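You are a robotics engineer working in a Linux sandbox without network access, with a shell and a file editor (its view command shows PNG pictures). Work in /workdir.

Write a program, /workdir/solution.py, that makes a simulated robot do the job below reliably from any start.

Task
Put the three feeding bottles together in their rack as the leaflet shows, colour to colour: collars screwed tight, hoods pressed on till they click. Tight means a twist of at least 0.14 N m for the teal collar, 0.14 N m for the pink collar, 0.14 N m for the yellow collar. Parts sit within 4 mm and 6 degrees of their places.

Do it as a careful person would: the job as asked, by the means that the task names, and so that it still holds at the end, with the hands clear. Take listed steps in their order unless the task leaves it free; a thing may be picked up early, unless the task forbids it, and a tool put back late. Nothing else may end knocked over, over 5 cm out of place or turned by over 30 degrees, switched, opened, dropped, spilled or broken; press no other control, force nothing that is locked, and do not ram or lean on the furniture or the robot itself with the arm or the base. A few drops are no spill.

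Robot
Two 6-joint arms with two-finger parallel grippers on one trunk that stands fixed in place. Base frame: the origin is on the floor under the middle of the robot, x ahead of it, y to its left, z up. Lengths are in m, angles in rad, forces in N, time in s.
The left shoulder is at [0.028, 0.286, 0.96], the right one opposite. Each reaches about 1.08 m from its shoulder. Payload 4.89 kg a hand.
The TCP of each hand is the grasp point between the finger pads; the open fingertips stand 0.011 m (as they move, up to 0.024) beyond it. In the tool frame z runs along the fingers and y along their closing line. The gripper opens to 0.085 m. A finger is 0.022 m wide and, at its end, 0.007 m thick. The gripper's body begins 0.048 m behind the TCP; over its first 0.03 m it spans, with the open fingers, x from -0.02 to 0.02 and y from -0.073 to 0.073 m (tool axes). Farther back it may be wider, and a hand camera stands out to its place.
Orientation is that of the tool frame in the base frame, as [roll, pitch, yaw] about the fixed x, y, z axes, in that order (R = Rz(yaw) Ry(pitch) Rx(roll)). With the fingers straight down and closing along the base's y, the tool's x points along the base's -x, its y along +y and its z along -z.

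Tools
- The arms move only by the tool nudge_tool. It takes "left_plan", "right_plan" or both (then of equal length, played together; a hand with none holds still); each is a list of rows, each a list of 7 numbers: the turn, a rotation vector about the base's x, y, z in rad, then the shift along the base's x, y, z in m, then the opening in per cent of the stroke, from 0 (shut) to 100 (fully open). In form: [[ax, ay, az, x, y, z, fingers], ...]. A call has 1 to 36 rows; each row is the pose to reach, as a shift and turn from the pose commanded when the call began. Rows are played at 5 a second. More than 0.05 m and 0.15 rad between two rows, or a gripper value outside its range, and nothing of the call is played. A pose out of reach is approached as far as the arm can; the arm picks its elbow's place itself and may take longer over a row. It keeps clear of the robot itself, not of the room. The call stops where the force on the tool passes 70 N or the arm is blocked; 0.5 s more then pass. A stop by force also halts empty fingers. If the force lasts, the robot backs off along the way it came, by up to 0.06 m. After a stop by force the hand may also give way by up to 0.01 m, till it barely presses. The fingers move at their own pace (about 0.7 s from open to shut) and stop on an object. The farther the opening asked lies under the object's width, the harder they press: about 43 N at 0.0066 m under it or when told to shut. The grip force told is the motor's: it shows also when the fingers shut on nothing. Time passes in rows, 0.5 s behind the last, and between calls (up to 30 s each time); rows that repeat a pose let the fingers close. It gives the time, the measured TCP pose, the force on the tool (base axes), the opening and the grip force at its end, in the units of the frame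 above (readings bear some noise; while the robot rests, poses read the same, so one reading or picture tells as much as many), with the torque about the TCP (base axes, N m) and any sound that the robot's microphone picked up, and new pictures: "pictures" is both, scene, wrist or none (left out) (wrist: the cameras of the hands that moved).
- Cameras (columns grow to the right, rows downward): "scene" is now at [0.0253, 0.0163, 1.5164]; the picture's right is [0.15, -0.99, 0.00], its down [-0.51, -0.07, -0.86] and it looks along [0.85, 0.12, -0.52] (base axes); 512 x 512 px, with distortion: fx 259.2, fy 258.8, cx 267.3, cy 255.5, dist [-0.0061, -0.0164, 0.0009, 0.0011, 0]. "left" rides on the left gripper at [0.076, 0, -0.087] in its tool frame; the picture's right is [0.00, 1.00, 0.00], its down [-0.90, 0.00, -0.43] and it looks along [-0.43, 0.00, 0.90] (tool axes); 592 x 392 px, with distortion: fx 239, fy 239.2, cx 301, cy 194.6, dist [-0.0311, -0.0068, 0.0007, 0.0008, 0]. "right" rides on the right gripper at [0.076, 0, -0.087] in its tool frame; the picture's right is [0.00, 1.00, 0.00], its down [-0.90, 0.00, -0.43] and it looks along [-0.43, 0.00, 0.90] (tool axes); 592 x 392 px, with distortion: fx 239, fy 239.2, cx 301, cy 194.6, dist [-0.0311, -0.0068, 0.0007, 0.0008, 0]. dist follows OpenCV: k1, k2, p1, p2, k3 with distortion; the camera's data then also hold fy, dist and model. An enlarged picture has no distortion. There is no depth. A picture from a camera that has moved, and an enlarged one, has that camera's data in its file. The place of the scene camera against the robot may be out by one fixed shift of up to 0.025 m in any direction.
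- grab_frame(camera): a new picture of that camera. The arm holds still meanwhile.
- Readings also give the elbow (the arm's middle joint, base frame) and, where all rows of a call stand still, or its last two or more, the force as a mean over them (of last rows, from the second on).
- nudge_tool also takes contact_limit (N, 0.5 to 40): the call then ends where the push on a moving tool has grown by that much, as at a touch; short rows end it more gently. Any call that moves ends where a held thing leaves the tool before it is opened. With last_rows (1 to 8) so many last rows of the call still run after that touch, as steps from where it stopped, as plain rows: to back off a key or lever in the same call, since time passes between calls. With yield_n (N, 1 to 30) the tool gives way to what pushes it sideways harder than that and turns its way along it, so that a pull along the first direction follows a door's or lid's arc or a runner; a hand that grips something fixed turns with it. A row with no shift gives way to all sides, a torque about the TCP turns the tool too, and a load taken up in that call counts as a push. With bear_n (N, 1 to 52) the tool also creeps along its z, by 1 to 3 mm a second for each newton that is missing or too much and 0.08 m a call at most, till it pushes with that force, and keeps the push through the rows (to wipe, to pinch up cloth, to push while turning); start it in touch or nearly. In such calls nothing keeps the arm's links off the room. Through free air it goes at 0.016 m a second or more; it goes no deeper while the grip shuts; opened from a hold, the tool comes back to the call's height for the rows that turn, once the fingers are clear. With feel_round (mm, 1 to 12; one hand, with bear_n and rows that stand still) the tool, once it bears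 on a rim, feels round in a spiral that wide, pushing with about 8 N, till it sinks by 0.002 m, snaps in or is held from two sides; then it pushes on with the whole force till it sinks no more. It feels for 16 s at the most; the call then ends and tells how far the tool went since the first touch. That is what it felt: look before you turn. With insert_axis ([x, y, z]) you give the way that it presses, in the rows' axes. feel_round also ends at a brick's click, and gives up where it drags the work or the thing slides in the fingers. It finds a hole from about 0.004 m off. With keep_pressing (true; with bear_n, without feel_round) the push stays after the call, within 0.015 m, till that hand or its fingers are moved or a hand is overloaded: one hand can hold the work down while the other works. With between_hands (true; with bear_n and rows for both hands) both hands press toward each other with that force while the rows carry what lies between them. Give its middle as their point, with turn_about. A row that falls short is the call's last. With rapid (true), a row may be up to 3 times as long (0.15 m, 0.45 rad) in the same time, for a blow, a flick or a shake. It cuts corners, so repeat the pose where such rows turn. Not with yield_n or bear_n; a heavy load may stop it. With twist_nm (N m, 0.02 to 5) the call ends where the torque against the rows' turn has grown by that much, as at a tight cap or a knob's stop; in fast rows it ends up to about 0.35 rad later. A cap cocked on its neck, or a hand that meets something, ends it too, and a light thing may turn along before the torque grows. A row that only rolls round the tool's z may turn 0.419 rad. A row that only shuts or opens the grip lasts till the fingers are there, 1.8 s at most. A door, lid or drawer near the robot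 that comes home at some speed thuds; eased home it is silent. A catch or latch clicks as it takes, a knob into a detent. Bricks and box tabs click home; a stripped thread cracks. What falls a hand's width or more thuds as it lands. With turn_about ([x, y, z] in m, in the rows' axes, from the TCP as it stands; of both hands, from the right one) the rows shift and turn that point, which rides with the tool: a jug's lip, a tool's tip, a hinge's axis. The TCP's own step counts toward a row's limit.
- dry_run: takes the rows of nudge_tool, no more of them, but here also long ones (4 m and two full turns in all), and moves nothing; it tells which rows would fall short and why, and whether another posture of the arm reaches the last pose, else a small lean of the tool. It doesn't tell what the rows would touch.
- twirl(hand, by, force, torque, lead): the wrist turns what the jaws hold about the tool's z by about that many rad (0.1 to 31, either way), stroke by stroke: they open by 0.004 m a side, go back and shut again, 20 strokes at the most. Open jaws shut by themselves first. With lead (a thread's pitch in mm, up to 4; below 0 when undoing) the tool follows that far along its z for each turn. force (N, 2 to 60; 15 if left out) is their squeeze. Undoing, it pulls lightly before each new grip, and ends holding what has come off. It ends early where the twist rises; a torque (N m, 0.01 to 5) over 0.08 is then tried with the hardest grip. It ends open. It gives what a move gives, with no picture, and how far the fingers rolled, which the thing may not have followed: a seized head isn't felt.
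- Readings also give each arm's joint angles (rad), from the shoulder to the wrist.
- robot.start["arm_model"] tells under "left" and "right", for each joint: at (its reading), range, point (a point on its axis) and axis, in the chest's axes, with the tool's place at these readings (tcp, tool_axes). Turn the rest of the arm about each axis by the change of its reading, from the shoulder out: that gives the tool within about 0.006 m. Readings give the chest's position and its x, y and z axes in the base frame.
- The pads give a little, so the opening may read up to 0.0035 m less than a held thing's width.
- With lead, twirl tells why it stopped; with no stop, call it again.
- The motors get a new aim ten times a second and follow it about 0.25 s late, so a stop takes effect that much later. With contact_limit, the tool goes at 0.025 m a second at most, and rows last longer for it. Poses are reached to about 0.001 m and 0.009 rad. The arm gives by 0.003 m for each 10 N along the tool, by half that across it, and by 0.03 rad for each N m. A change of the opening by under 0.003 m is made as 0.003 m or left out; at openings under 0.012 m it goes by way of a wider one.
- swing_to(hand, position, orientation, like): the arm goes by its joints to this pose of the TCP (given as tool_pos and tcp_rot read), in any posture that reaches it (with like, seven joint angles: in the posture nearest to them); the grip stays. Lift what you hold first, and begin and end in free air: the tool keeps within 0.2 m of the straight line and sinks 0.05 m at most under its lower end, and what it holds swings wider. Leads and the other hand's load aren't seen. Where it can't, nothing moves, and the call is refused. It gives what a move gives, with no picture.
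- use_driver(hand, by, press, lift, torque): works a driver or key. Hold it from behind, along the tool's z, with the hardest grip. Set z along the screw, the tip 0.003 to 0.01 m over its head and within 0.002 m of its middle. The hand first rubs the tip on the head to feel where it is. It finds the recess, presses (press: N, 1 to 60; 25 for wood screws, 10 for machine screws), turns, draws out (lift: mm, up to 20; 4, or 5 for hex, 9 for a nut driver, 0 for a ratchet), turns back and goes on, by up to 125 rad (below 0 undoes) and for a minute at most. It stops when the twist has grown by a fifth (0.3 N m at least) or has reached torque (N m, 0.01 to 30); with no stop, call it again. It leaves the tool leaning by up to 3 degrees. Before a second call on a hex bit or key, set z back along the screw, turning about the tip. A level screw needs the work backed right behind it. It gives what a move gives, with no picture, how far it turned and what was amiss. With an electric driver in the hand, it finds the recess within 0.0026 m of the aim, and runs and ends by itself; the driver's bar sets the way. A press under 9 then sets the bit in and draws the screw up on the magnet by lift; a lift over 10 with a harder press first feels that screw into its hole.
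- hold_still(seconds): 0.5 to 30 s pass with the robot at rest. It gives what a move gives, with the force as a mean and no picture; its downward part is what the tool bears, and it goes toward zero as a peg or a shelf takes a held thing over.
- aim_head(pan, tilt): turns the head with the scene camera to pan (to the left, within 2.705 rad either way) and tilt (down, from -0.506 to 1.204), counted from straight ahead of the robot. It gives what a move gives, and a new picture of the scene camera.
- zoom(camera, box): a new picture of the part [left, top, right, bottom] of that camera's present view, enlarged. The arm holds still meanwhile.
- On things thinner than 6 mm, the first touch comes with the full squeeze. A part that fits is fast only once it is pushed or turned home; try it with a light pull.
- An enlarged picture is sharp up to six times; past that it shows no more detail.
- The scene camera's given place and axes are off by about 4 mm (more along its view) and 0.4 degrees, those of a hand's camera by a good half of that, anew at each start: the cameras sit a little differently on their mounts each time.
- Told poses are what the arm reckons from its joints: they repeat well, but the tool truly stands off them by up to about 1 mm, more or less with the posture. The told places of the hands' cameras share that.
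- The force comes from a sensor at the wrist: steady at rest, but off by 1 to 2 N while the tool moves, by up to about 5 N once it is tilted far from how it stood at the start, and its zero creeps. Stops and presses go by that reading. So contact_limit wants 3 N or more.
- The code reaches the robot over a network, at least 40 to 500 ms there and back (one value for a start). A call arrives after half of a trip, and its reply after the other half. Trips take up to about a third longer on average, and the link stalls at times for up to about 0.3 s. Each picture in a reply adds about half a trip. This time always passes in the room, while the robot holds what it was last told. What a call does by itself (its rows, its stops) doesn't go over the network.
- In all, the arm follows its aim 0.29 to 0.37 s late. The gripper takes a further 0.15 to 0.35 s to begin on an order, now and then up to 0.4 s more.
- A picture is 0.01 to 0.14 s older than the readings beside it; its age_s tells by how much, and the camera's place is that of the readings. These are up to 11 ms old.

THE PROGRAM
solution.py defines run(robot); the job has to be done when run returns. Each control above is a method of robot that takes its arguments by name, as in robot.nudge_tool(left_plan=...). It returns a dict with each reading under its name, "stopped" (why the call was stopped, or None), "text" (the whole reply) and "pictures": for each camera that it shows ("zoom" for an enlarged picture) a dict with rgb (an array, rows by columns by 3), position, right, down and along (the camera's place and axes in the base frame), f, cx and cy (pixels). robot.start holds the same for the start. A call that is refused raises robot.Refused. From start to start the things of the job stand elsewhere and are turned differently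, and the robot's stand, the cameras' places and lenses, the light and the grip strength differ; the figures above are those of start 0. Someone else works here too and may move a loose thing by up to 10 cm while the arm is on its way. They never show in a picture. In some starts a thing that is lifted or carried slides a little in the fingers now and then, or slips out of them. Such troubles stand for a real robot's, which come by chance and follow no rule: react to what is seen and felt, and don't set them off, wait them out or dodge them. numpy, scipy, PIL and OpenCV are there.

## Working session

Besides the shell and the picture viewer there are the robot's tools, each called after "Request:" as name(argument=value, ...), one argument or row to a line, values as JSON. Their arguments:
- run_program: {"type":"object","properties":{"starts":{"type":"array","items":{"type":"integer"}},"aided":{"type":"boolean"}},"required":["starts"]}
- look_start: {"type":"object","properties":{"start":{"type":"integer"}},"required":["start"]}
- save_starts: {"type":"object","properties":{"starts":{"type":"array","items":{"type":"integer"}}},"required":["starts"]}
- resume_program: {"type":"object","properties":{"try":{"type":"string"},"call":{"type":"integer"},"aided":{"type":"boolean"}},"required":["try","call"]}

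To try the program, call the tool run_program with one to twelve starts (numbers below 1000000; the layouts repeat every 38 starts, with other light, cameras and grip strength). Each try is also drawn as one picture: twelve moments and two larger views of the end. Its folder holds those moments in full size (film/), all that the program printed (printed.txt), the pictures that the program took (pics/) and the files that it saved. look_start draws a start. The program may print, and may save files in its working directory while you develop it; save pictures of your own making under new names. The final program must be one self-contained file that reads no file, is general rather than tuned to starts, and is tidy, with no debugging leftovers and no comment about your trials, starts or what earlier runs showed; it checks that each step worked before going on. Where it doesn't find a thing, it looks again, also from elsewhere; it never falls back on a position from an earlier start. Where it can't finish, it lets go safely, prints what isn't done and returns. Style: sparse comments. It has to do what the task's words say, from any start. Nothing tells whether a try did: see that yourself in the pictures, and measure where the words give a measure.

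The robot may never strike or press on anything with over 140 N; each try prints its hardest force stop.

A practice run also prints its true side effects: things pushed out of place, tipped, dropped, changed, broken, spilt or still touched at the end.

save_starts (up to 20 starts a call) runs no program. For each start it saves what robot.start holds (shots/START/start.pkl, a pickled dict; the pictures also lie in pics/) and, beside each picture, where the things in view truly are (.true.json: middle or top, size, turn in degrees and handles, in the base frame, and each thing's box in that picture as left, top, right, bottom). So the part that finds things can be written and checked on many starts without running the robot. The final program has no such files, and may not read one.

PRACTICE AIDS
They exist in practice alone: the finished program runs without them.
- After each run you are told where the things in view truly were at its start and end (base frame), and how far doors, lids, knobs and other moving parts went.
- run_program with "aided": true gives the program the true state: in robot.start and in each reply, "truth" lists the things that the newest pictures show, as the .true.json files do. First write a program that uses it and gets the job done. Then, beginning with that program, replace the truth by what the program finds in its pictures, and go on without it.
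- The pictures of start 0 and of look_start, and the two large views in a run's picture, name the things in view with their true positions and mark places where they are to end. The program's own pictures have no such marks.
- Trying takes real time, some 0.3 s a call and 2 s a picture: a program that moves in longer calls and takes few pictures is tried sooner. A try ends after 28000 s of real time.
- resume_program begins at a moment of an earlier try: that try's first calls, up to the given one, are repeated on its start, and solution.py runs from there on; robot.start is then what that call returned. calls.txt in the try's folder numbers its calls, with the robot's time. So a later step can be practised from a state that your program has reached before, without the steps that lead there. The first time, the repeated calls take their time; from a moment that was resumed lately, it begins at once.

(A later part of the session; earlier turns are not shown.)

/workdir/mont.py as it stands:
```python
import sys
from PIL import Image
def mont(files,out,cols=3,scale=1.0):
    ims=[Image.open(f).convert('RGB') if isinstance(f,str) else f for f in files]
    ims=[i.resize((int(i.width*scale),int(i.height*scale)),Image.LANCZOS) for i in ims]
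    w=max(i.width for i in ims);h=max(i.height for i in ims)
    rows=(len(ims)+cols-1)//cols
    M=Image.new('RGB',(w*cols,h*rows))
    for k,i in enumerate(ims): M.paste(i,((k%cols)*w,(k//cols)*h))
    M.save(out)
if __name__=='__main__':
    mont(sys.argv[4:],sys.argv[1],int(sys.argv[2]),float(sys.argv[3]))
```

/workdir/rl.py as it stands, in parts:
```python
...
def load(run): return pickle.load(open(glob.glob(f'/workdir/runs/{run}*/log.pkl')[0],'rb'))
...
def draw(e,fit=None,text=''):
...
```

```bash
cd /workdir && cat src/d_find.py src/e_arm.py
```

```text
# ---------------------------------------------------------------- searching the table

CELL = 0.003
FIELD = np.stack(np.broadcast_arrays(np.arange(0.42, 1.1, CELL)[:, None], np.arange(-0.6, 0.9, CELL), TABLE), -1)


def peaks(merit, width, least):
    cells = np.argwhere((merit == ndimage.maximum_filter(merit, width)) & (merit > least))
    return sorted(map(tuple, cells), key=lambda cell: -merit[cell])


def colour_cast(view):
    """The camera's cast, taking the warmer half of what it sees on the table for wood."""
    shown = view.shows(view.project(FIELD))
    tints = view.tints(FIELD)[shown] + view.cast
    return np.median(tints[tints[:, 1] < np.percentile(tints[:, 1], 45)], 0) - TINTS["wood"]


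def likely_feet(view, kind, least):
    """Where in a wide picture upright parts of one kind may stand, the likeliest first."""
    shape, merit = SHAPES[kind], np.zeros(FIELD.shape[:2])
    for i, j in itertools.product(*(range(0, n, 16) for n in merit.shape)):
        tile = FIELD[i:i + 16, j:j + 16] + 0.003 * UP
        shown = view.shows(view.project(tile + shape.height / 2 * UP))
        if not shown.any():
            continue
        middle = tile.mean((0, 1))
        points, tangents = shape.contour(view.at - middle, 0.005)
        support = view.support(view.project(tile[..., None, :] + points), view.normals(middle + points, tangents))
        if PAINTS[kind]:
            shares = view.paint(kind, tile[..., None, :] + shape.surface(view.at - middle))
            support *= np.minimum(0.4 + np.max(list(shares.values()), 0) * (4 if shape.clear else 1), 1)
        merit[i:i + 16, j:j + 16] = support * shown
    return [(FIELD[p], merit[p]) for p in peaks(merit, 15, least)]


def bare_wood(view, height=0.0):
    """Which cells of the field show wood, and which show at all."""
    cells = FIELD + height * UP
    shown = view.shows(view.project(cells))
    return shown & (np.linalg.norm(view.tints(cells) - TINTS["wood"], axis=-1) < 0.11), shown


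def likely_slabs(mask, slab, count):
    """Where a map of the field holds a patch of the slab's size: feet, headings and merits, the best first."""
    line = np.arange(-68, 69) * CELL
    around = np.stack(np.broadcast_arrays(line[:, None], line, 0), -1)
    angles, merits = np.arange(0, np.pi, np.pi / 90), []
    for angle in angles:
        gap = slab.gap(around @ turned(angle * UP))
        inner, outer = (gap < 0) & (gap > -0.012), (gap > 0) & (gap < 0.012)
        kernel = inner / inner.sum() - outer / outer.sum()
        merits.append(cv2.filter2D(mask.astype(np.float32), -1, kernel.astype(np.float32)))
    merit, best = np.max(merits, 0), np.argmax(merits, 0)
    return [(FIELD[p], angles[best[p]], merit[p]) for p in peaks(merit, 51, 0.3)[:count]]


def likely_racks(view):
    wood, _ = bare_wood(view)
    top = FIELD + RACK.height * UP
    light = view.sample(view.log, view.project(top))[..., 1]
    white = (np.linalg.norm(view.tints(top), axis=-1) < 0.1) & (light > np.median(light[wood]) - 0.05)
    return likely_slabs(np.where(view.shows(view.project(top)), white, 0.3), RACK, 2)


def fit_slab(view, slab, foot, angle, reach):
    shifts = grid(reach, 0.0015)
    turns = angle + np.arange(-reach, reach + 1e-6, 0.0015) / 0.15
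    merits = np.array([best_shifts(view, slab, foot, turned(a * UP), shifts) for a in turns])
    i, j = np.unravel_index(merits.argmax(), merits.shape)
    return fit_outline(view, slab, foot + shifts[j], turned(turns[i] * UP), (0.003, 0.003, 0.0005, 0, 0, 0.03), 0.002)


def fit_rack(view, foot, angle, reach, dots):
    """The rack's fit near a guess, turned as its dots tell; None unless so many of them show."""
    fit = fit_slab(view, RACK, foot, angle, reach)
    ways = [fit.axes, turned(np.pi * UP) @ fit.axes]
    votes = [0, 0]
    for (way, axes), colour in itertools.product(enumerate(ways), COLOURS):
        spots = fit.foot + RACK.dots(colour) @ axes.T
        votes[way] += (tinted(view.tints(spots), colour) & view.shows(view.project(spots))).sum()
    fit.axes = ways[int(np.argmax(votes))]
    return fit if max(votes) >= dots and fit.score > 0.4 else None


# ---------------------------------------------------------------- the arms

STROKE = 0.085
# Along a finger: distance from its tip, thickness, half width.
FINGER = [(0, 0.007, 0.011), (0.005, 0.008, 0.011), (0.01, 0.009, 0.011), (0.02, 0.011, 0.011), (0.03, 0.013, 0.011),
          (0.04, 0.022, 0.015), (0.05, 0.031, 0.02), (0.06, 0.031, 0.02)]


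def tool_axes(bearing, tilt=0.0):
    """Fingers down and leaning toward the bearing; the camera rides on the other side."""
    return turned(bearing * UP) @ turned(vec(0, -tilt, 0)) @ np.diag([-1.0, 1, -1])


def fingertip(opening):
    """How far the fingertips stand beyond the TCP."""
    return math.sqrt(0.0575 ** 2 - (opening / 2 - 0.0056) ** 2) - 0.033


def finger_points(opening, side, sections=FINGER):
    return np.array([(x * half, side * (opening / 2 + y * thick), fingertip(opening) - back)
                     for back, thick, half in sections for x in (-1, -0.5, 0, 0.5, 1) for y in (0, 1)])


def hand_points(opening):
    """Points on the outside of the hand and its camera, in the tool frame."""
    palm = list(itertools.product((-0.02, 0, 0.02), np.linspace(-0.065, 0.065, 7), (-0.048, -0.078)))
    camera = list(itertools.product((0.05, 0.075, 0.1), (-0.025, 0, 0.025), (-0.072, -0.11)))
    wrist = [ring(0.045, z, 0.02)[0] for z in (-0.085, -0.12, -0.16)]
    return np.vstack([finger_points(opening, -1), finger_points(opening, 1), palm, camera, *wrist])


class Arm:
    def __init__(self, robot, readings, side):
        self.robot, self.readings, self.side = robot, readings, side
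        self.model = {key: np.array(value) for key, value in robot.start["arm_model"][side].items()}
        self.chest = np.array(readings["chest position"])
        self.root = self.chest + self.model["point"][0]
        self.lens = picture = robot.start["pictures"][side]
        at, axes = self.pose
        self.eye = (picture["position"] - at) @ axes
        self.eye_axes = np.array([picture[key] for key in ("right", "down", "along")]) @ axes
        self.mount, self.cast, self.calibrated = np.zeros(6), np.zeros(2), False
        self.opening = min(self.width, STROKE)
        self.load = None

    def call(self, control, **arguments):
        reply = getattr(self.robot, control)(**arguments)
        self.readings.update(reply)
        return reply

    def read(self, name):
        return np.array(self.readings[f"{self.side}_{name}"])

    @property
    def pose(self):
        return self.read("tool_pos"), Rotation.from_euler("xyz", self.read("tcp_rot")).as_matrix()

    @property
    def width(self):
        return float(self.read("grip_width"))

    def outward(self, point):
        return math.atan2(point[1] - self.root[1], point[0] - self.root[0])

    def chain(self, joints):
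        """The tool's pose at these joint angles, and each joint's point and axis."""
        turn, shift, points, axes = np.eye(3), self.chest, [], []
        for point, axis, angle in zip(self.model["point"], self.model["axis"], joints - self.model["at"]):
            points.append(turn @ point + shift)
            axes.append(turn @ axis)
            turn = turn @ cv2.Rodrigues(axis * angle)[0]
            shift = points[-1] - turn @ point
        return turn @ self.model["tcp"] + shift, turn @ self.model["tool_axes"].T, np.array(points), np.array(axes)

    def reaches(self, at, axes, margin=0.008):
        goal, joints = at + margin * heading(self.outward(at)), self.model["at"].copy()
        for _ in range(30):
            tcp, now, points, spins = self.chain(joints)
            error = np.r_[goal - tcp, 0.3 * cv2.Rodrigues(axes @ now.T)[0].ravel()]
            if np.linalg.norm(error) < 0.0005:
                return True
            jacobian = np.vstack([np.cross(spins, tcp - points).T, 0.3 * spins.T])
            step = np.linalg.solve(jacobian.T @ jacobian + 1e-4 * np.eye(len(joints)), jacobian.T @ error)
            joints = np.clip(joints + step * min(1, 0.4 / np.abs(step).max()), *self.model["range"].T)
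        return False

    def move(self, *poses, step=0.04, turn=0.12, rest=1, **options):
        """Go in straight lines through these poses, or just points; gives the last reply."""
        start = at, axes = self.pose
        rows = []
        for pose in poses:
            to, to_axes = pose if isinstance(pose, tuple) else (pose, axes)
            spin = rotvec_of(to_axes @ axes.T)
            count = max(1, math.ceil(np.linalg.norm(to - at) / step), math.ceil(np.linalg.norm(spin) / turn))
            rows += [(at + (to - at) * s, turned(spin * s) @ axes) for s in np.arange(1, count + 1) / count]
            at, axes = to, to_axes
        rows += [(at, axes)] * rest
        for first in range(0, len(rows), 36):
            batch = rows[first:first + 36]
            plan = [np.r_[rotvec_of(r @ start[1].T), p - start[0], 100 * self.opening / STROKE].tolist()
                    for p, r in batch]
            reply = self.call("nudge_tool", **{f"{self.side}_plan": plan}, **options)
            if reply["stopped"]:
                note("stop", self.side, reply["stopped"][:110], self) if "as much as was asked" not in reply["stopped"] else 0  #DBG
                break
            start = batch[-1]
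        return reply

    def glide(self, *poses, **options):
        """A move through free air."""
        stopped = self.move(*poses, **options)["stopped"]
        if stopped:
            raise Trouble(f"the {self.side} arm was stopped: {stopped}")

    def feel(self, point, force=4.0):
        """Go toward a point until something is touched; gives the way that is left."""
        self.move(point, step=0.003, rest=0, contact_limit=force)
        return float(np.linalg.norm(self.pose[0] - point))

    def jaws(self, opening):
        self.opening = min(opening, STROKE)
        self.move(rest=2)

    def camera(self):
        at, axes = self.pose
        return at + axes @ self.eye, self.eye_axes @ axes.T

    def view(self, picture):
        view = View(picture, self.camera(), self.mount, self.cast)
        at, axes = self.pose
        for side in (-1, 1):
            pad, knuckle = (finger_points(self.width, side, part) for part in (FINGER[:5], FINGER[4:]))
            view.hide(at + pad @ axes.T)
            view.hide(at + np.vstack([knuckle, [(0.02, side * y, -0.06) for y in (0.01, 0.075)]]) @ axes.T)
        view.hide(at + np.array(list(itertools.product((-0.02, 0.02), (-0.03, 0.03), (-0.052, -0.06)))) @ axes.T)
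        return view

    def picture(self):
        return self.view(self.call("grab_frame", camera=self.side)["pictures"][self.side])

    def zoom(self, points, margin=0.01):
        """An enlarged picture that takes in these points."""
        eye, axes = self.camera()
        rays = (np.asarray(points) - eye) @ axes.T
        pixels = rays[:, :2] / rays[:, 2:] * self.lens["f"] + (self.lens["cx"], self.lens["cy"])
        size = vec(*self.lens["rgb"].shape[1::-1])
        extent = np.ptp(pixels, axis=0) + 2 * margin * self.lens["f"] / rays[:, 2].mean()
        extent = size * np.clip((extent / size).max(), 1 / 6, 1)
        corner = np.clip((pixels.min(0) + pixels.max(0) - extent) / 2, 0, size - extent)
        box = [int(x) for x in np.r_[corner, corner + extent]]
        return self.view(self.call("zoom", camera=self.side, box=box)["pictures"]["zoom"])
```

```bash
cd /workdir && cat src/f_scene.py
```

```text
# ---------------------------------------------------------------- what is known of the table

KINDS = ("bottle", "vent", "teat", "collar", "hood")
GOOD_FIT = {"bottle": 0.5, "vent": 0.6, "teat": 0.55, "collar": 0.55, "hood": 0.45}
STATIONS = [[("right", 0.82, -0.17), ("left", 0.82, 0.52), ("left", 0.82, 0.22)],
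            [("right", 0.68, -0.3), ("right", 0.8, 0.0), ("left", 0.68, 0.65), ("left", 0.66, 0.15),
             ("left", 0.88, 0.38)]]


@dataclass(eq=False)
class Part:
    kind: str
    colour: str
    foot: np.ndarray
    axes: np.ndarray = field(default_factory=lambda: np.eye(3))

    @property
    def shape(self):
        return SHAPES[self.kind]

    @property
    def middle(self):
        return self.foot + self.axes[:, 2] * self.shape.height / 2

    def hull(self):
        return self.foot + np.vstack([ring(r, z, 0.008)[0] for r, z in self.shape.profile]) @ self.axes.T

    def moved(self, at, axes):
        return Part(self.kind, self.colour, at + axes @ self.foot, axes @ self.axes)

    def gap(self, points):
        """Level distance of points that come down past the part."""
        rise = points[:, 2] - self.foot[2] - 0.004
        widest_above = np.maximum.accumulate(self.shape.radii[::-1])[::-1]
        radius = np.interp(rise, self.shape.levels, widest_above)
        return np.where(rise < self.shape.height, np.linalg.norm(points[:, :2] - self.foot[:2], axis=1) - radius, 1)


class Scene:
    def __init__(self, robot):
        readings = dict(robot.start)
        self.left, self.right = (Arm(robot, readings, side) for side in ("left", "right"))
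        self.loose, self.trays, self.rack = [], [], None
        self.stacks = {colour: [] for colour in COLOURS}
        self.room = np.zeros(FIELD.shape[:2])

    def standing(self):
        return self.loose + [part for stack in self.stacks.values() for part in stack]

    def hole(self, colour):
        return self.rack.foot + self.rack.axes @ RACK.holes[colour]

    def floor(self, point):
        on_tray = any(TRAY.gap((point - tray.foot) @ tray.axes) < 0 for tray in self.trays)
        return vec(point[0], point[1], TABLE + TRAY_FLOOR * on_tray)

    def clearance(self, points, skip=()):
        """The least gap that these points keep from anything on their way straight down."""
        gaps = [part.gap(points) for part in self.standing() if part not in skip]
        for slab, fit in [(TRAY, tray) for tray in self.trays] + [(RACK, self.rack)]:
            gap = slab.gap((points - fit.foot) @ fit.axes)
            gap = np.abs(gap + 0.0005) - 0.0025 if slab is TRAY else gap
            gaps.append(np.where(points[:, 2] < TABLE + slab.height + 0.0015, gap, 1))
        return float(np.min(gaps))

    def headroom(self, arm, at, axes):
        """How far the hand must rise from a pose to pass over everything."""
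        tallest = max([part.foot[2] + part.shape.height for part in self.standing()] + [TABLE + 0.102])
        points = np.vstack([hand_points(arm.opening)] + ([arm.load.hull()] if arm.load else []))
        return max(0.0, tallest + 0.02 - (at + points @ axes.T)[:, 2].min())

    def rise(self, arm):
        at, axes = arm.pose
        way = self.headroom(arm, at, axes)
        if way > 0.002:
            arm.glide(at + way * UP, step=0.02, rest=0)

    def park(self, arm):
        place = vec(0.52, math.copysign(0.44, arm.root[1]), TABLE + 0.31)
        if np.linalg.norm(arm.pose[0] - place) > 0.02:
            self.rise(arm)
            arm.glide((place, tool_axes(0)), rest=0)

    def travel(self, arm, at, axes, opening=None):
        """Go over everything to a pose; the fingers take a new opening only up there."""
        self.park(self.right if arm is self.left else self.left)
        self.rise(arm)
        arm.opening = arm.opening if opening is None else opening
        way = self.headroom(arm, at, axes)
        arm.glide((at + way * UP, axes), step=0.03)
        if way > 0:
            arm.glide((at, axes), step=0.02, rest=0)

    def look_pose(self, arm, point, swing=0.0, tilt=0.0, distance=0.23, slant=0.14):
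        """A pose from which the camera sees a point beside the fingers and their load."""
        for tilt in np.arange(tilt, 0.9, 0.1):
            axes = tool_axes(arm.outward(point) + swing, tilt)
            ray = axes @ unit(vec(-slant, 0, 1))
            at = point - distance * ray - axes @ arm.eye
            at = at + ray * self.headroom(arm, at, axes) / ray[2]
            if arm.reaches(at, axes):
                return at, axes
        return None

    def look_at(self, arm, point, slant=0.14):
        pose = self.look_pose(arm, point, slant=slant)
        if pose is None:
            raise Trouble(f"the {arm.side} camera can't get near enough")
        self.travel(arm, *pose, None if arm.load else STROKE)

    def close_up(self, arm, points, margin=0.012, skip=()):
        """An enlarged picture of some points, with what stands before them masked."""
        view = arm.zoom(points, margin)
        depth = np.linalg.norm(points.mean(0) - view.at)
        for part in self.standing() + ([arm.load.moved(*arm.pose)] if arm.load else []):
            if part not in skip and np.linalg.norm(part.middle - view.at) < depth + 0.005:
                view.hide(part.hull())
        return view

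    def inspect(self, arm, kind, foot, reach=0.012, skip=(), painted=True):
        """The upright part that an enlarged picture shows near a place, with its fit; or None."""
        view = self.close_up(arm, Part(kind, None, foot).hull(), reach, skip)
        fit = fit_standing(view, SHAPES[kind], foot, reach, rise=0.001)
        shares = view.paint(kind, fit.foot + SHAPES[kind].surface(view.at - fit.foot))
        colour = max(shares, key=shares.get, default=None)
        good = fit.score > GOOD_FIT[kind] and fit.shown > 0.5
        if painted and colour:
            good = good and shares[colour] > (0.15 if SHAPES[kind].clear else 0.5)
        keep("inspect", arm, view, kind, foot, fit, good, shares)  #DBG
        return (Part(kind, colour, fit.foot), view, fit) if good else None

    def calibrate(self, arm, wide):
        """Learn how the camera sits on the hand, by looking at one part from several sides."""
        options = [(kind, self.floor(foot)) for kind in ("vent", "collar", "teat")
                   for foot, _ in likely_feet(wide, kind, 0.7)]
        for kind, foot in sorted(options, key=lambda option: apart(option[1], arm.root))[:3]:
            sightings = []
            for angles in ((0, 0), (1.3, 0), (-1.3, 0), (0, 0.45, 0.3)):
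                pose = self.look_pose(arm, foot + 0.015 * UP, *angles)
                if pose:
                    self.travel(arm, *pose)
                    seen = self.inspect(arm, kind, foot)
                    if not seen:
                        break
                    foot = self.floor(seen[0].foot)
                    sightings.append(seen[1:])
            if len(sightings) < 3:
                continue
            mount, _ = solve_mount(sightings, arm.mount, foot[2])
            sightings = [(view, fit_standing(view, SHAPES[kind], foot, 0.008, 0.001)) for view, _ in sightings]
            mount, miss = solve_mount(sightings, mount, foot[2])
            note("mount", arm.side, kind, len(sightings), np.round(mount * 1e3, 1), round(miss * 1e3, 2))  #DBG
            if miss < 0.0005:
                arm.mount, arm.calibrated = mount, True
                return

    def missing(self, kind):
        return 3 - sum(part.kind == kind for part in self.standing())

    def taken(self, foot):
        if self.rack and RACK.gap((foot - self.rack.foot) @ self.rack.axes) < 0.01:
            return True
        return any(apart(part.foot, foot) < 0.035 for part in self.standing())

    def set_rack(self, fit):
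        """Take a new pose of the rack, and with it of what stands in it."""
        before = {colour: self.hole(colour) for colour in COLOURS if self.stacks[colour]}
        self.rack = fit
        for colour, hole in before.items():
            if apart(hole, self.hole(colour)) > 0.002:
                for part in self.stacks[colour]:
                    part.foot[:2] = self.hole(colour)[:2]

    def find_trays(self, wide):
        wood, shown = bare_wood(wide, TRAY.height)
        for foot, angle, merit in likely_slabs(np.where(shown, ~wood, 0.5), TRAY, 3):
            fit = fit_slab(wide, TRAY, foot, angle, 0.003)
            if merit > 0.5: note("tray", np.round(fit.foot * 1e3), round(angle, 2), round(merit, 2), round(fit.score, 2), round(fit.shown, 2))  #DBG
            if merit > 0.6 and fit.shown > 0.6:
                rivals = [tray for tray in self.trays if apart(tray.foot, foot) < 0.2]
                if all(apart(tray.foot, wide.at) > apart(fit.foot, wide.at) - 0.1 for tray in rivals):
                    self.trays = [tray for tray in self.trays if tray not in rivals] + [fit]

    def find_rack(self, arm, wide):
        for foot, angle, _ in likely_racks(wide):
            axes = turned(angle * UP)
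            view = arm.zoom(foot + RACK.contour(None)[0] @ axes.T)
            fit = fit_rack(view, foot, angle, 0.009, 3)
            keep("rack", arm, view, "rack", foot, fit, bool(fit), {})  #DBG
            if fit and fit.shown > 0.6:
                self.set_rack(fit)
                return True
        return False

    def find_parts(self, arm, wide):
        for kind in ("collar", "vent", "teat", "bottle", "hood"):
            if not self.missing(kind):
                continue
            misses = 0
            for foot, merit in likely_feet(wide, kind, 0.4 if kind == "bottle" else 0.5):
                if self.missing(kind) and misses < 3 and not self.taken(foot):
                    seen = self.inspect(arm, kind, self.floor(foot))
                    twin = seen and len(PAINTS[kind]) > 1 and any(
                        (part.kind, part.colour) == (kind, seen[0].colour) for part in self.standing())
                    if seen and not twin and not self.taken(seen[0].foot):
                        seen[0].foot = self.floor(seen[0].foot)
                        self.loose.append(seen[0])
                    else:
                        misses += 1

    def survey(self):
        """Find the rack, the trays and all loose parts anew."""
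        self.loose, rack_seen = [], False
        votes = np.zeros(FIELD.shape[:2])
        for stations in STATIONS:
            for side, x, y in stations:
                arm = getattr(self, side)
                pose = vec(x, y, TABLE + 0.31), tool_axes(0, 0.15 * (x > 0.85))
                self.travel(arm, *pose, None if arm.load else STROKE)
                wide = arm.picture()
                if not arm.calibrated:
                    arm.cast = wide.cast = colour_cast(wide)
                    self.find_trays(wide)
                    self.calibrate(arm, wide)
                    self.travel(arm, *pose)
                    wide = arm.picture()
                self.find_trays(wide)
                if arm is self.left and (not rack_seen or apart(self.rack.foot, wide.at) < 0.2):
                    rack_seen = self.find_rack(arm, wide) or rack_seen
                self.find_parts(arm, wide)
                wood, shown = bare_wood(wide)
                votes += 2 * wood - shown * 1.0
            if rack_seen and not any(self.missing(kind) for kind in KINDS):
                break
        self.room = ndimage.distance_transform_edt(ndimage.median_filter(votes, 3) > 0) * CELL
        note("survey", {k: self.missing(k) for k in KINDS if self.missing(k)}, len(self.trays), rack_seen)  #DBG
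        if not rack_seen:
            raise Trouble("the rack is not in sight")
```

```bash
cd /workdir && cat src/g_job.py; cat devlog.py rl.py build.sh sub.py
```

```text
# ---------------------------------------------------------------- the job

@dataclass
class Handling:
    width: float     # where the part is gripped
    shut: float      # the opening asked for
    tips: tuple      # heights of the fingertips over its foot, the best first
    seat: float      # height of its foot over the table, as it is laid in place
    entry: float     # the way down to there that is made by feel
    short: float     # so far above its seat it may be let go


HANDLING = {"bottle": Handling(0.054, 0.050, (0.053,), 0.006, 0.03, 0.014),
            "vent": Handling(0.021, 0.017, (0.0245,), 0.0805, 0.026, 0.006),
            "teat": Handling(0.012, 0.008, (0.0275,), 0.1035, 0.016, 0.009),
            "collar": Handling(0.055, 0.050, (0.002, 0.0055, 0.009), 0.095, 0.05, 0.003),
            "hood": Handling(0.054, 0.050, (0.012,), 0.107, 0.042, 0.004)}
PLAY = 0.013
SWINGS = np.radians(np.arange(-105, 106, 15))
LEDGE, TIGHT_SEAT, TIGHT_TWIST = 0.0175, 0.090, 0.2
HOOD_HEIGHT = 0.0445


class Job(Scene):
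    def __init__(self, robot):
        super().__init__(robot)
        self.done, self.rack_shift = set(), np.zeros(3)

    def best_pose(self, arm, options, opening, skip):
        """Of (cost, at, axes) options, the cheapest one that is in reach and clear of the neighbours."""
        points = hand_points(opening)

        def cost(option):
            gap = self.clearance(option[1] + points @ option[2].T, skip)
            return option[0] + np.interp(gap, (-0.02, 0.001, 0.003, 0.008, 0.02), (20, 3, 0.8, 0.1, 0))

        for _, at, axes in sorted(options, key=cost):
            if arm.reaches(at + UP * self.headroom(arm, at, axes), axes) and arm.reaches(at, axes):
                return at, axes, self.clearance(at + points @ axes.T, skip)
        return None

    def plan_grip(self, arm, part, most_tilt):
        handling, options = HANDLING[part.kind], []
        for swing, tilt, (rank, tips) in itertools.product(SWINGS, np.arange(0, most_tilt + 0.01, 0.1),
                                                           enumerate(handling.tips)):
            if tilt and abs(swing) > 1.1:
                continue
            axes = tool_axes(arm.outward(part.foot) + swing, tilt)
            at = part.foot + UP * (tips + 0.011 * math.sin(tilt)) - axes[:, 2] * fingertip(handling.width)
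            options.append((0.12 * abs(swing) + 1.5 * tilt + 0.3 * rank, at, axes))
        arm.load = Part(part.kind, part.colour, (part.foot - options[0][1]) @ options[0][2], options[0][2].T)
        plan = self.best_pose(arm, options, handling.width + PLAY, [part])
        arm.load = None
        return plan

    def plan_release(self, arm, seat, skip):
        """A pose of the hand that stands its load upright on the seat."""
        up, options = arm.load.axes[:, 2], []
        side = unit(vec(0, 1, 0) - up[1] * up)
        upright = np.array([np.cross(side, up), side, up])
        for swing in SWINGS:
            axes = turned((arm.outward(seat) + swing) * UP) @ upright
            options.append((0.12 * abs(swing), seat - axes @ arm.load.foot, axes))
        plan = self.best_pose(arm, options, HANDLING[arm.load.kind].width + PLAY, skip)
        if plan is None:
            raise Trouble(f"no way to set the {arm.load.kind} down")
        return plan[:2]

    def pick(self, arm, part):
        handling = HANDLING[part.kind]
        self.look_at(arm, part.middle, 0.4 if part.kind == "bottle" else 0.2)
        seen = self.inspect(arm, part.kind, part.foot, skip=[part])
        if not seen or seen[0].colour != part.colour:
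            raise Trouble(f"the {part.kind} is no longer where it was")
        part.foot = self.floor(seen[0].foot)
        plan = self.plan_grip(arm, part, 0.8)
        if plan is None:
            raise Trouble(f"the {part.kind} is out of reach")
        at, axes, gap = plan
        self.travel(arm, at + UP * (part.shape.height + 0.012 - handling.tips[0]), axes, handling.width + PLAY)
        left = arm.feel(at)
        if left > 0.003:
            note("pick blocked", left, arm)  #DBG
            raise Trouble(f"something is in the way of gripping the {part.kind}")
        arm.jaws(handling.shut)
        note("grip", part.kind, "gap %.0f tilt %.1f" % (gap * 1e3, lean(-axes)), arm)  #DBG
        at, axes = arm.pose
        foot = (part.foot - at) @ axes * vec(1, 0, 1)
        arm.load = Part(part.kind, part.colour, foot, axes.T)
        self.loose.remove(part)
        self.rise(arm)

    def check_load(self, arm):
        """See how the load sits in the fingers."""
        at, axes = arm.pose
        part = arm.load.moved(at, axes)
        view = arm.zoom(part.hull())
        fit = fit_outline(view, part.shape, part.foot, part.axes, (0.002, 0.001, 0.0003, 0, 0, 0), frame=axes)
        keep("held", arm, view, part.kind, part.foot, fit, True, {})  #DBG
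        if fit.score > 0.4:
            arm.load = Part(part.kind, part.colour, (fit.foot - at) @ axes, axes.T @ fit.axes)

    def lower(self, arm, seat, skip=()):
        """Bring the load down on a seat by feel and let it go there."""
        handling = HANDLING[arm.load.kind]
        at, axes = self.plan_release(arm, seat, skip)
        self.travel(arm, at + handling.entry * UP, axes)
        arm.feel(at - 0.001 * UP)
        short = arm.pose[0][2] - at[2]
        note("lower", arm.load.kind, "short %.1f" % (short * 1e3), arm)  #DBG
        if short > handling.short:
            arm.glide(at + handling.entry * UP, step=0.01)
            return None
        part = Part(arm.load.kind, arm.load.colour, seat.copy())
        arm.jaws(handling.width + PLAY)
        arm.load = None
        return part

    def free_spot(self, arms):
        """A bare place on the table that these arms reach with ease."""
        room = np.minimum(self.room, RACK.gap((FIELD - self.rack.foot) @ self.rack.axes))
        for part in self.standing():
            room = np.minimum(room, np.linalg.norm((FIELD - part.foot)[..., :2], axis=-1) - part.shape.radius)
        way = np.array([np.linalg.norm((FIELD - arm.root)[..., :2], axis=-1) for arm in arms])
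        merit = np.minimum(room, 0.075) - 0.5 * np.maximum(np.abs(way - 0.7).max(0) - 0.12, 0) - 0.02 * way.max(0)
        cell = np.unravel_index(merit.argmax(), merit.shape)
        if room[cell] < 0.035:
            raise Trouble("no free place on the table")
        return FIELD[cell].copy()

    def put_aside(self, arm, arms):
        spot = self.free_spot(arms)
        self.check_load(arm)
        part = self.lower(arm, spot)
        if part is None:
            raise Trouble("the place on the table isn't free")
        self.loose.append(part)
        self.rise(arm)
        return part

    def fetch(self, kind, colour):
        """Get a part into the left hand."""
        parts = [part for part in self.loose if part.kind == kind and (len(PAINTS[kind]) < 2 or part.colour == colour)]
        if not parts:
            raise Trouble(f"no {kind} is in sight")
        part = min(parts, key=lambda part: apart(part.foot, self.left.root))
        plan = self.plan_grip(self.left, part, 0.3)
        if (plan is None or plan[2] < 0.002) and self.plan_grip(self.right, part, 0.8):
            self.pick(self.right, part)
            part = self.put_aside(self.right, (self.left, self.right))
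        self.pick(self.left, part)

    def sight_top(self, arm, colour):
        """The middle of what the next part goes onto: a hole of the rack, or the top of a stack."""
        stack = self.stacks[colour]
        if not stack:
            hole = self.hole(colour) + RACK.height * UP
            self.look_at(arm, hole)
            view = self.close_up(arm, hole + ring(0.045, 0)[0])
            fit = fit_rack(view, self.rack.foot, math.atan2(*self.rack.axes[1::-1, 0]), 0.006, 1)
            keep("rack", arm, view, "rack", self.rack.foot, fit, bool(fit), {})  #DBG
            if not fit:
                raise Trouble("the rack is no longer where it was")
            self.set_rack(fit)
            return self.hole(colour)
        top = stack[-1]
        self.look_at(arm, top.middle)
        seen = self.inspect(arm, top.kind, top.foot, 0.008, stack, painted=False)
        if not seen:
            raise Trouble(f"the {colour} bottle is no longer as it was")
        top.foot[:2] = seen[0].foot[:2]
        return top.foot

    def add(self, kind, colour):
        arm = self.left
        self.fetch(kind, colour)
        for _ in range(3):
            seat = np.r_[self.sight_top(arm, colour)[:2], TABLE + HANDLING[kind].seat]
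            self.check_load(arm)
            part = self.lower(arm, seat, self.stacks[colour])
            if part:
                self.stacks[colour].append(part)
                self.rise(arm)
                return
        raise Trouble(f"the {kind} won't go on")

    def stroke(self, centre, bearing, angle, push, turn, twist):
        """Grip a collar on its ledge, press it down and turn it clockwise; gives the height and twist reached."""
        arm = self.left
        arm.glide((centre + UP * (LEDGE + fingertip(0.05)), tool_axes(bearing + angle / 2)), turn=0.3, step=0.004)
        arm.jaws(0.04)
        if not 0.044 < arm.width < 0.052:
            raise Trouble("the fingers missed the collar's ledge")
        arm.move(rest=5, bear_n=push, keep_pressing=True)
        at, axes = arm.pose
        rest = arm.read("ft_torque")[2]
        reply = arm.move((at, turned(-angle * UP) @ axes), turn=turn, rest=0, bear_n=push, twist_nm=twist)
        reached = arm.pose[0], arm.read("ft_torque")[2] - rest
        note("stroke", push, "rest %.2f" % rest, arm, (reply["stopped"] or "")[:40], reply.get("heard", ""))  #DBG
        arm.jaws(0.062)
        return reached

    def screw(self, colour):
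        arm, collar = self.left, self.stacks[colour][-1]
        centre, bearing = self.sight_top(arm, colour).copy(), 0.0
        self.travel(arm, centre + UP * 0.06, tool_axes(bearing + 1.1), 0.062)
        heights = []
        for _ in range(9):
            at, _ = self.stroke(centre, bearing, 2.2, 10, 0.2, 0.3)
            heights.append(at[2])
            centre[2] = at[2] - fingertip(0.05) - LEDGE + 0.0015
            if len(heights) > 2 and heights[-2] - heights[-1] < 0.0004:
                break
        for _ in range(2):
            self.stroke(centre, bearing, 0.7, 40, 0.05, 0.6)
        collar.foot[2] = TABLE + TIGHT_SEAT

    def press(self, colour):
        arm, hood = self.left, self.stacks[colour][-1]
        self.rise(arm)
        arm.jaws(0)
        top = hood.foot + UP * (HOOD_HEIGHT + fingertip(0))
        self.travel(arm, top + 0.01 * UP, arm.pose[1] if lean(-arm.pose[1]) < 0.02 else tool_axes(0))
        arm.feel(top - 0.004 * UP, 3)
        note("hood touch", arm)  #DBG
        for push in (15, 25, 35, 45, 52):
            reply = arm.move(rest=7, bear_n=push, keep_pressing=True)
            note("press", push, arm, reply.get("heard", ""))  #DBG
            if reply.get("heard"):
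                break
        arm.glide(arm.pose[0] + 0.02 * UP, step=0.01)

    def holes_in_reach(self, shift):
        axes = tool_axes(0)
        return all(self.left.reaches(self.hole(c) + shift + 0.2 * UP, axes, 0.012) for c in COLOURS)

    def draw_rack_in(self):
        """Slide the empty rack along the table until the hand can work upright over each hole."""
        arm, rack = self.left, self.rack
        if self.holes_in_reach(np.zeros(3)):
            return
        border, options = rack.foot + RACK.contour(None, 0.004)[0] @ rack.axes.T, []
        for axis, sign in itertools.product((0, 1), (-1, 1)):
            way = sign * rack.axes[:, axis]
            far = next((d for d in np.arange(0.01, 0.16, 0.005) if self.holes_in_reach(d * way)), None)
            if far:
                cells = np.rint(((border + far * way) - FIELD[0, 0])[:, :2] / CELL).astype(int)
                fresh = RACK.gap((border + far * way - rack.foot) @ rack.axes) > 0.02
                blocked = (self.room[tuple(cells[fresh].T)] == 0).any()
                options.append((blocked + far + 0.03 * axis, far, way, axis))
        if not options:
            raise Trouble("the rack is out of reach")
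        _, far, way, axis = min(options, key=lambda option: option[0])
        hole = rack.foot + (0.085 * way if axis == 0 else 0) + 0.013 * UP
        bearing = math.atan2(way[1], way[0]) + np.pi
        bearing = (bearing - arm.outward(hole) + np.pi / 4) % (np.pi / 2) - np.pi / 4 + arm.outward(hole)
        axes = tool_axes(bearing, 0 if arm.reaches(hole + 0.15 * UP, tool_axes(bearing)) else 0.25)
        at = hole - axes[:, 2] * fingertip(0)
        self.travel(arm, at + 0.025 * UP, axes, 0)
        if arm.feel(at) > 0.004:
            raise Trouble("the fingers missed the rack's hole")
        arm.move(at + (far + 0.018) * way, step=0.005, contact_limit=20)
        note("drag", far, arm)  #DBG
        arm.glide(arm.pose[0] - 0.012 * way)
        self.rack_shift += far * way
        rack.foot = rack.foot + far * way
        self.look_at(arm, rack.foot)
        if not self.find_rack(arm, arm.picture()):
            raise Trouble("the rack is not in sight")

    def push_rack_back(self):
        far = float(np.linalg.norm(self.rack_shift))
        if far < 0.02:
            return
        arm, rack = self.left, self.rack
        local = self.rack_shift @ rack.axes
        axis = int(np.abs(local).argmax())
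        way = -np.sign(local[axis]) * rack.axes[:, axis]
        axes = tool_axes(math.atan2(way[1], way[0]), 0.45)
        wall = rack.foot - way * (RACK.half[axis] + 0.011) + 0.013 * UP - axes[:, 2] * fingertip(0.03)
        self.travel(arm, wall - 0.02 * way + 0.03 * UP, axes, 0.03)
        arm.feel(wall - 0.02 * way)
        arm.move(wall + abs(local[axis]) * way, step=0.005, contact_limit=20)
        note("push", arm)  #DBG
        arm.glide(arm.pose[0] - 0.03 * way)

    def work(self):
        self.survey()
        self.draw_rack_in()
        for kind, colour in itertools.product(KINDS, COLOURS):
            for attempt in range(3):
                try:
                    self.add(kind, colour)
                    if kind == "collar":
                        self.screw(colour)
                    if kind == "hood":
                        self.press(colour)
                    break
                except Trouble as trouble:
                    print(f"{colour} {kind}: {trouble}")
                    if self.left.load or self.right.load:
                        raise
                    self.survey()
        self.push_rack_back()
        self.park(self.left)


def run(robot):
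    import devlog; robot = devlog.wrap(robot)  #DBG
    job = Job(robot)
    try:
        job.work()
    except Trouble as trouble:
        print("Not finished:", trouble)
    finally: devlog.finish(job)  #DBG
import numpy as np, pickle, math
from scipy.spatial.transform import Rotation as Rot
class G: robot=None; truth=None; calls=0; log=[]; last={}; T={}
def things(t): return t['things'] if isinstance(t,dict) else t
class Wrap:
    def __init__(s,r): s.r=r; s.start=r.start; s.Refused=r.Refused
    def __getattr__(s,name):
        f=getattr(s.r,name)
        def g(**kw):
            rep=f(**kw); G.calls+=1
            if rep.get('truth') and rep.get('pictures'): G.truth=things(rep['truth'])
            if rep.get('pictures'): G.last=list(rep['pictures'].values())[0]
            if rep.get('heard') and rep['heard']!='snap': note('HEARD',rep['heard'])
            return rep
        return g
def wrap(r):
    G.robot=Wrap(r); G.calls=0; G.log=[]; G.truth=None; return G.robot
def fmt(a):
    if hasattr(a,'readings'):
        f=lambda v,k,n:' '.join(f'{x*k:.{n}f}' for x in v)
        return f"{a.side[0].upper()} p={f(a.read('tool_pos'),1e3,1)} F={f(a.read('ft_force'),1,1)} Tz={a.read('ft_torque')[2]:.2f} w={a.width*1e3:.1f} g={float(a.read('finger_force')):.0f}"
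    return str(a)
def note(*a): print(f'[{G.calls}]',*map(fmt,a),flush=True)
def kind(t):
    n=t['name']
    return 'tray' if 'tray' in n else 'bottle' if 'feeding' in n else [k for k in('rack','vent','teat','collar','hood','') if k in n][0]
H=dict(bottle=.095,vent=.033,teat=.04,collar=.022,hood=.046,rack=.028)
def keep(tag,arm,view,k,guess,fit,good,shares,**more):
    import cv2
    err=''
    if G.truth and fit is not None and k in H:
        mid=fit.foot+fit.axes[:,2]*H[k]/2
        T=[t for t in G.truth if kind(t)==k]
        if T:
            t=min(T,key=lambda t:np.linalg.norm(t['centre']-mid)); e=(mid-t['centre'])*1e3
            err='err '+' '.join(f'{x:.1f}' for x in e)+f" t{t['tilt']}" if np.linalg.norm(e)<30 else 'FALSE'
    pic={key:val for key,val in G.last.items() if key!='rgb'}
    G.log.append(dict(tag=tag,call=G.calls,side=arm.side,kind=k,guess=np.array(guess),good=good,png=cv2.imencode('.png',view.rgb)[1],hidden=cv2.imencode('.png',view.hidden)[1],
        pic=pic,told=view.told,mount=arm.mount.copy(),cast=view.cast,pose=arm.pose,width=arm.width,truth=G.truth,load=arm.load and (arm.load.kind,arm.load.foot,arm.load.axes),
        fit=fit and (fit.foot,fit.axes,fit.score,fit.shown),**more))
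    sh=' '.join(f'{c[0]}{s:.2f}' for c,s in shares.items() if s>.02)
    note(tag,arm.side[0].upper(),k,'ok' if good else 'NO',*( [np.round(fit.foot*1e3,1),f's{fit.score:.2f} v{fit.shown:.2f} lean{math.degrees(math.acos(min(1,fit.axes[2,2]))):.0f}'] if fit else []),sh,err)
def finish(job):
    pickle.dump(G.log,open('log.pkl','wb'))
    print('END calls',G.calls,'clock',job.left.readings['clock'])
"""replay helpers for run logs"""
import pickle,glob,sys,numpy as np,cv2
from sol import *
from mont import mont
from PIL import Image
import devlog
def load(run): return pickle.load(open(glob.glob(f'/workdir/runs/{run}*/log.pkl')[0],'rb'))
def view(e):
    v=View(dict(e['pic'],rgb=cv2.imdecode(e['png'],1)),e['told'],e['mount'],e['cast']); v.hidden=cv2.imdecode(e['hidden'],0); return v
def shape(e): return RACK if e['kind']=='rack' else SHAPES[e['kind']]
def draw(e,fit=None,text=''):
    v=view(e); im=v.rgb.copy()
    for c in cv2.findContours(v.hidden,cv2.RETR_LIST,cv2.CHAIN_APPROX_SIMPLE)[0]: cv2.polylines(im,[c],True,(0,255,0),1)
    f=fit or e['fit']
    if f:
        foot,axes,score=f[:3]
        for p in v.project(foot+shape(e).contour((v.at-foot)@axes,.003)[0]@axes.T): cv2.circle(im,tuple(np.rint(p*8).astype(int)),8,(255,0,0),-1,cv2.LINE_AA,3)
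        text+=' %.2f'%score
    cv2.putText(im,f"{e['call']} {e['tag']} {e['kind']}"+text,(5,22),0,.7,(255,0,0),2)
    return Image.fromarray(im)
def true(e,near=None):
    T=[t for t in e['truth'] or [] if devlog.kind(t)==e['kind']]
    return min(T,key=lambda t:np.linalg.norm(np.array(t['centre'][:2])-(e['guess'] if near is None else near)[:2])) if T else None
if __name__=='__main__':
    L=load(sys.argv[1]); calls=list(map(int,sys.argv[2:]))
    ims=[draw(e) for e in L if e['call'] in calls]
    mont(ims,'/workdir/v/a.png',min(3,len(ims)),1 if len(ims)<=6 else .8)
#!/bin/bash
# ./build.sh [out]  dev build;  ./build.sh final  strips the #DBG lines into solution.py
cd /workdir
if [ "$1" = final ]; then cat src/*.py | grep -v '#DBG' > solution.py
else (echo "import sys; sys.path.insert(0,'/workdir')"; cat src/*.py) > ${1:-solution.py}; fi
def sub(f,a,b):
    f='/workdir/src/'+[x for x in __import__('os').listdir('/workdir/src') if x.startswith(f)][0]
    s=open(f).read(); assert s.count(a)==1,(f,s.count(a),a); open(f,'w').write(s.replace(a,b))
```

```bash
cd /workdir && ./build.sh sol.py && tail -60 runs/017_start22/printed.txt; ls runs/017_start22; tail -5 runs/017_start22/calls.txt
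```

```text
[34] mount left vent 4 [ 2.  -0.2 -2.8  1.6 -6.3 -1.6] 0.2
[36] tray [798. 589. 739.] 0.03 0.7 0.85 1.0
[37] rack L rack ok [738.5 305.4 739.4] s0.92 v0.98 lean0  err -0.5 1.4 -0.6 t0
[38] inspect L vent ok [747.6 502.1 743.1] s0.99 v1.00 lean0 b1.00 err -0.4 0.1 -0.4 t0
[39] inspect L vent ok [777.2 572.7 742.8] s0.97 v1.00 lean0 b1.00 err -0.8 0.7 -0.7 t0
[40] inspect L vent ok [698.5 608.  743.4] s0.95 v1.00 lean0 b1.00 err -0.5 1.0 -0.1 t0
[41] inspect L bottle ok [891.5 505.7 742.7] s0.71 v1.00 lean0 p0.44 err -0.5 0.7 -0.8 t0
[42] inspect L bottle ok [829.7 693.3 743.2] s0.68 v1.00 lean0 y0.43 err -0.3 0.3 -0.3 t0
[43] inspect L bottle NO [785.3 175.7 740.4] s0.28 v1.00 lean0 p0.23 FALSE
[44] inspect L bottle NO [963.  802.8 740. ] s0.21 v1.00 lean0 y0.67 FALSE
[45] inspect L bottle NO [992.9 872.4 740. ] s0.16 v1.00 lean0 y0.55 FALSE
[47] tray [790.  -2. 739.] 0.0 0.93 0.91 1.0
[48] rack L rack ok [738.5 304.3 739.9] s0.85 v0.88 lean0  err -0.5 0.3 -0.1 t0
[49] inspect L bottle NO [779.   31.7 744.1] s0.25 v1.00 lean0 y0.30 FALSE
[50] inspect L bottle ok [888.2 587.8 743.6] s0.62 v0.90 lean0 t0.37 err 0.2 1.8 0.1 t0
[50] survey {} 2 True
[52] inspect L bottle ok [888.5 586.2 741.9] s0.84 v1.00 lean0 t0.29 err 0.5 0.2 -1.6 t0
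[56] grip bottle gap 27 tilt 0.0 L p=888.9 586.1 817.3 F=0.6 -0.1 0.2 Tz=0.01 w=53.6 g=20
[59] rack L rack ok [738.9 304.6 739.3] s0.95 v0.38 lean0  err -0.1 0.6 -0.7 t0
[60] held L bottle ok [693.5 280.7 861.6] s0.36 v0.77 lean0  err -0.2 -0.4 0.1 t1
[63] lower bottle short 0.0 L p=655.6 288.4 819.3 F=0.4 -0.2 1.6 Tz=0.01 w=53.6 g=20
[67] inspect L bottle ok [892.1 505.3 742.5] s0.80 v1.00 lean0 p0.48 err 0.1 0.3 -1.0 t0
[71] grip bottle gap 119 tilt 0.0 L p=892.7 505.5 817.6 F=-0.2 -0.3 0.3 Tz=0.02 w=53.6 g=19
[74] rack L rack ok [738.8 304.1 738.8] s0.96 v0.35 lean0  err -0.2 0.1 -1.2 t0
[75] held L bottle ok [776.6 299.1 861.8] s0.36 v0.77 lean1  err 0.0 0.2 -0.7 t1
[78] lower bottle short -0.1 L p=738.9 303.7 819.5 F=-0.8 0.9 2.8 Tz=0.00 w=53.6 g=20
[82] inspect L bottle ok [830.3 692.9 742.3] s0.74 v1.00 lean0 y0.35 err 0.3 -0.1 -1.2 t0
[86] grip bottle gap 323 tilt 0.0 L p=830.2 693.0 816.6 F=-0.4 0.3 0.2 Tz=0.01 w=54.0 g=20
[89] rack L rack ok [738.8 304.3 738.7] s0.97 v0.35 lean0  err -0.2 0.3 -1.3 t0
[90] held L bottle ok [862.1 315.9 862.8] s0.37 v0.79 lean0  err 0.2 -0.2 0.3 t0
[93] lower bottle short 0.1 L p=822.5 320.5 818.7 F=0.1 0.4 3.2 Tz=0.01 w=54.0 g=20
[97] inspect L vent ok [698.7 607.6 742.5] s0.98 v1.00 lean0 b1.00 err -0.3 0.6 -1.0 t0
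[101] grip vent gap 41 tilt 0.0 L p=698.5 607.4 793.6 F=-0.3 0.4 0.7 Tz=0.01 w=20.8 g=20
[104] inspect L bottle ok [655.5 288.1 744.1] s0.87 v1.00 lean0  err -0.5 0.1 -1.4 t0
[105] held L vent ok [697.8 280.4 884.2] s0.72 v0.66 lean0  err -0.2 -0.7 -0.3 t0
[108] lower vent short 0.5 L p=655.9 288.7 870.6 F=-0.2 0.0 1.2 Tz=0.02 w=20.8 g=20
[112] inspect L vent ok [747.9 501.8 742.3] s0.98 v1.00 lean0 b1.00 err -0.1 -0.2 -1.2 t0
[116] grip vent gap 29 tilt 0.0 L p=747.9 502.1 793.4 F=-0.2 0.4 0.4 Tz=0.01 w=20.8 g=19
[119] inspect L bottle ok [738.1 303.5 744.5] s0.85 v1.00 lean0 p0.07 err 0.1 -0.5 -1.0 t0
[120] held L vent ok [781.1 297.6 885.4] s0.84 v0.64 lean0  err 0.1 -0.3 -0.1 t0
[123] lower vent short -0.2 L p=738.2 303.8 869.8 F=0.1 -0.2 1.0 Tz=0.01 w=20.8 g=19
[127] inspect L vent ok [777.7 572.2 742.6] s0.98 v1.00 lean0 b1.00 err -0.3 0.2 -0.9 t0
[131] grip vent gap 169 tilt 0.0 L p=778.4 572.0 793.3 F=-0.3 0.4 0.1 Tz=0.03 w=20.8 g=20
[134] inspect L bottle ok [822.  320.4 744.4] s0.83 v1.00 lean0  err -0.0 0.4 -1.1 t0
[135] held L vent ok [864.2 315.6 884.9] s0.74 v0.65 lean0  err -0.8 -0.3 -0.6 t0
[138] lower vent short 0.3 L p=822.8 320.5 870.2 F=-0.1 0.1 0.8 Tz=0.02 w=20.8 g=19
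[142] inspect L teat ok [730.8 184.9 738.1] s0.96 v1.00 lean0 a1.00 err -0.2 0.9 -1.9 t0
[146] grip teat gap 29 tilt 0.0 L p=731.3 185.1 792.2 F=0.0 -0.2 0.3 Tz=0.02 w=9.7 g=9
[149] inspect L vent ok [656.5 288.9 818.8] s0.97 v1.00 lean0 b1.00 err 0.5 0.9 -1.7 t0
[150] held L teat ok [697.8 279.7 924.6] s0.26 v0.75 lean0  err -0.2 0.6 -0.4 t1
[153] lower teat short 9.6 L p=656.7 289.3 905.3 F=-0.2 0.0 0.2 Tz=0.00 w=9.7 g=10
[157] inspect L vent ok [656.  287.3 818.9] s0.97 v1.00 lean0 b1.00 err -0.0 0.3 -1.6 t0
[158] held L teat ok [698.  281.8 924.6] s0.31 v0.74 lean0  err -0.0 1.7 -0.4 t3
[161] lower teat short 9.6 L p=657.4 286.7 905.3 F=0.1 -0.1 0.1 Tz=0.02 w=9.7 g=8
[165] inspect L vent ok [656.  288.5 818.9] s0.97 v1.00 lean0 b1.00 err 0.0 0.5 -1.6 t0
[166] held L teat ok [698.1 279.5 924.8] s0.33 v0.74 lean0  err 0.2 -0.6 -1.2 t2
[169] lower teat short 9.2 L p=656.5 288.2 904.9 F=-0.1 0.1 0.3 Tz=0.00 w=9.7 g=8
teal teat: the teat won't go on
Not finished: the teat won't go on
END calls 170 clock 254.4
calls.txt
film
film.png
log.pkl
pics
printed.txt
solution.py
166 249.3 s zoom
167 250.9 s nudge_tool
168 251.8 s nudge_tool
169 253.3 s nudge_tool
170 254.4 s nudge_tool
```

```bash
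cd /workdir && python3 rl.py 017 60 90 105 150 && python3 -c "
from PIL import Image
import sys
sys.path.insert(0,'.')
from rl import *
L=load('017')
ims=[draw(e) for e in L if e['call'] in (60,105,150,149)]
mont(ims,'v/a.png',2,1.3)
"
```

```text
(no output)
```

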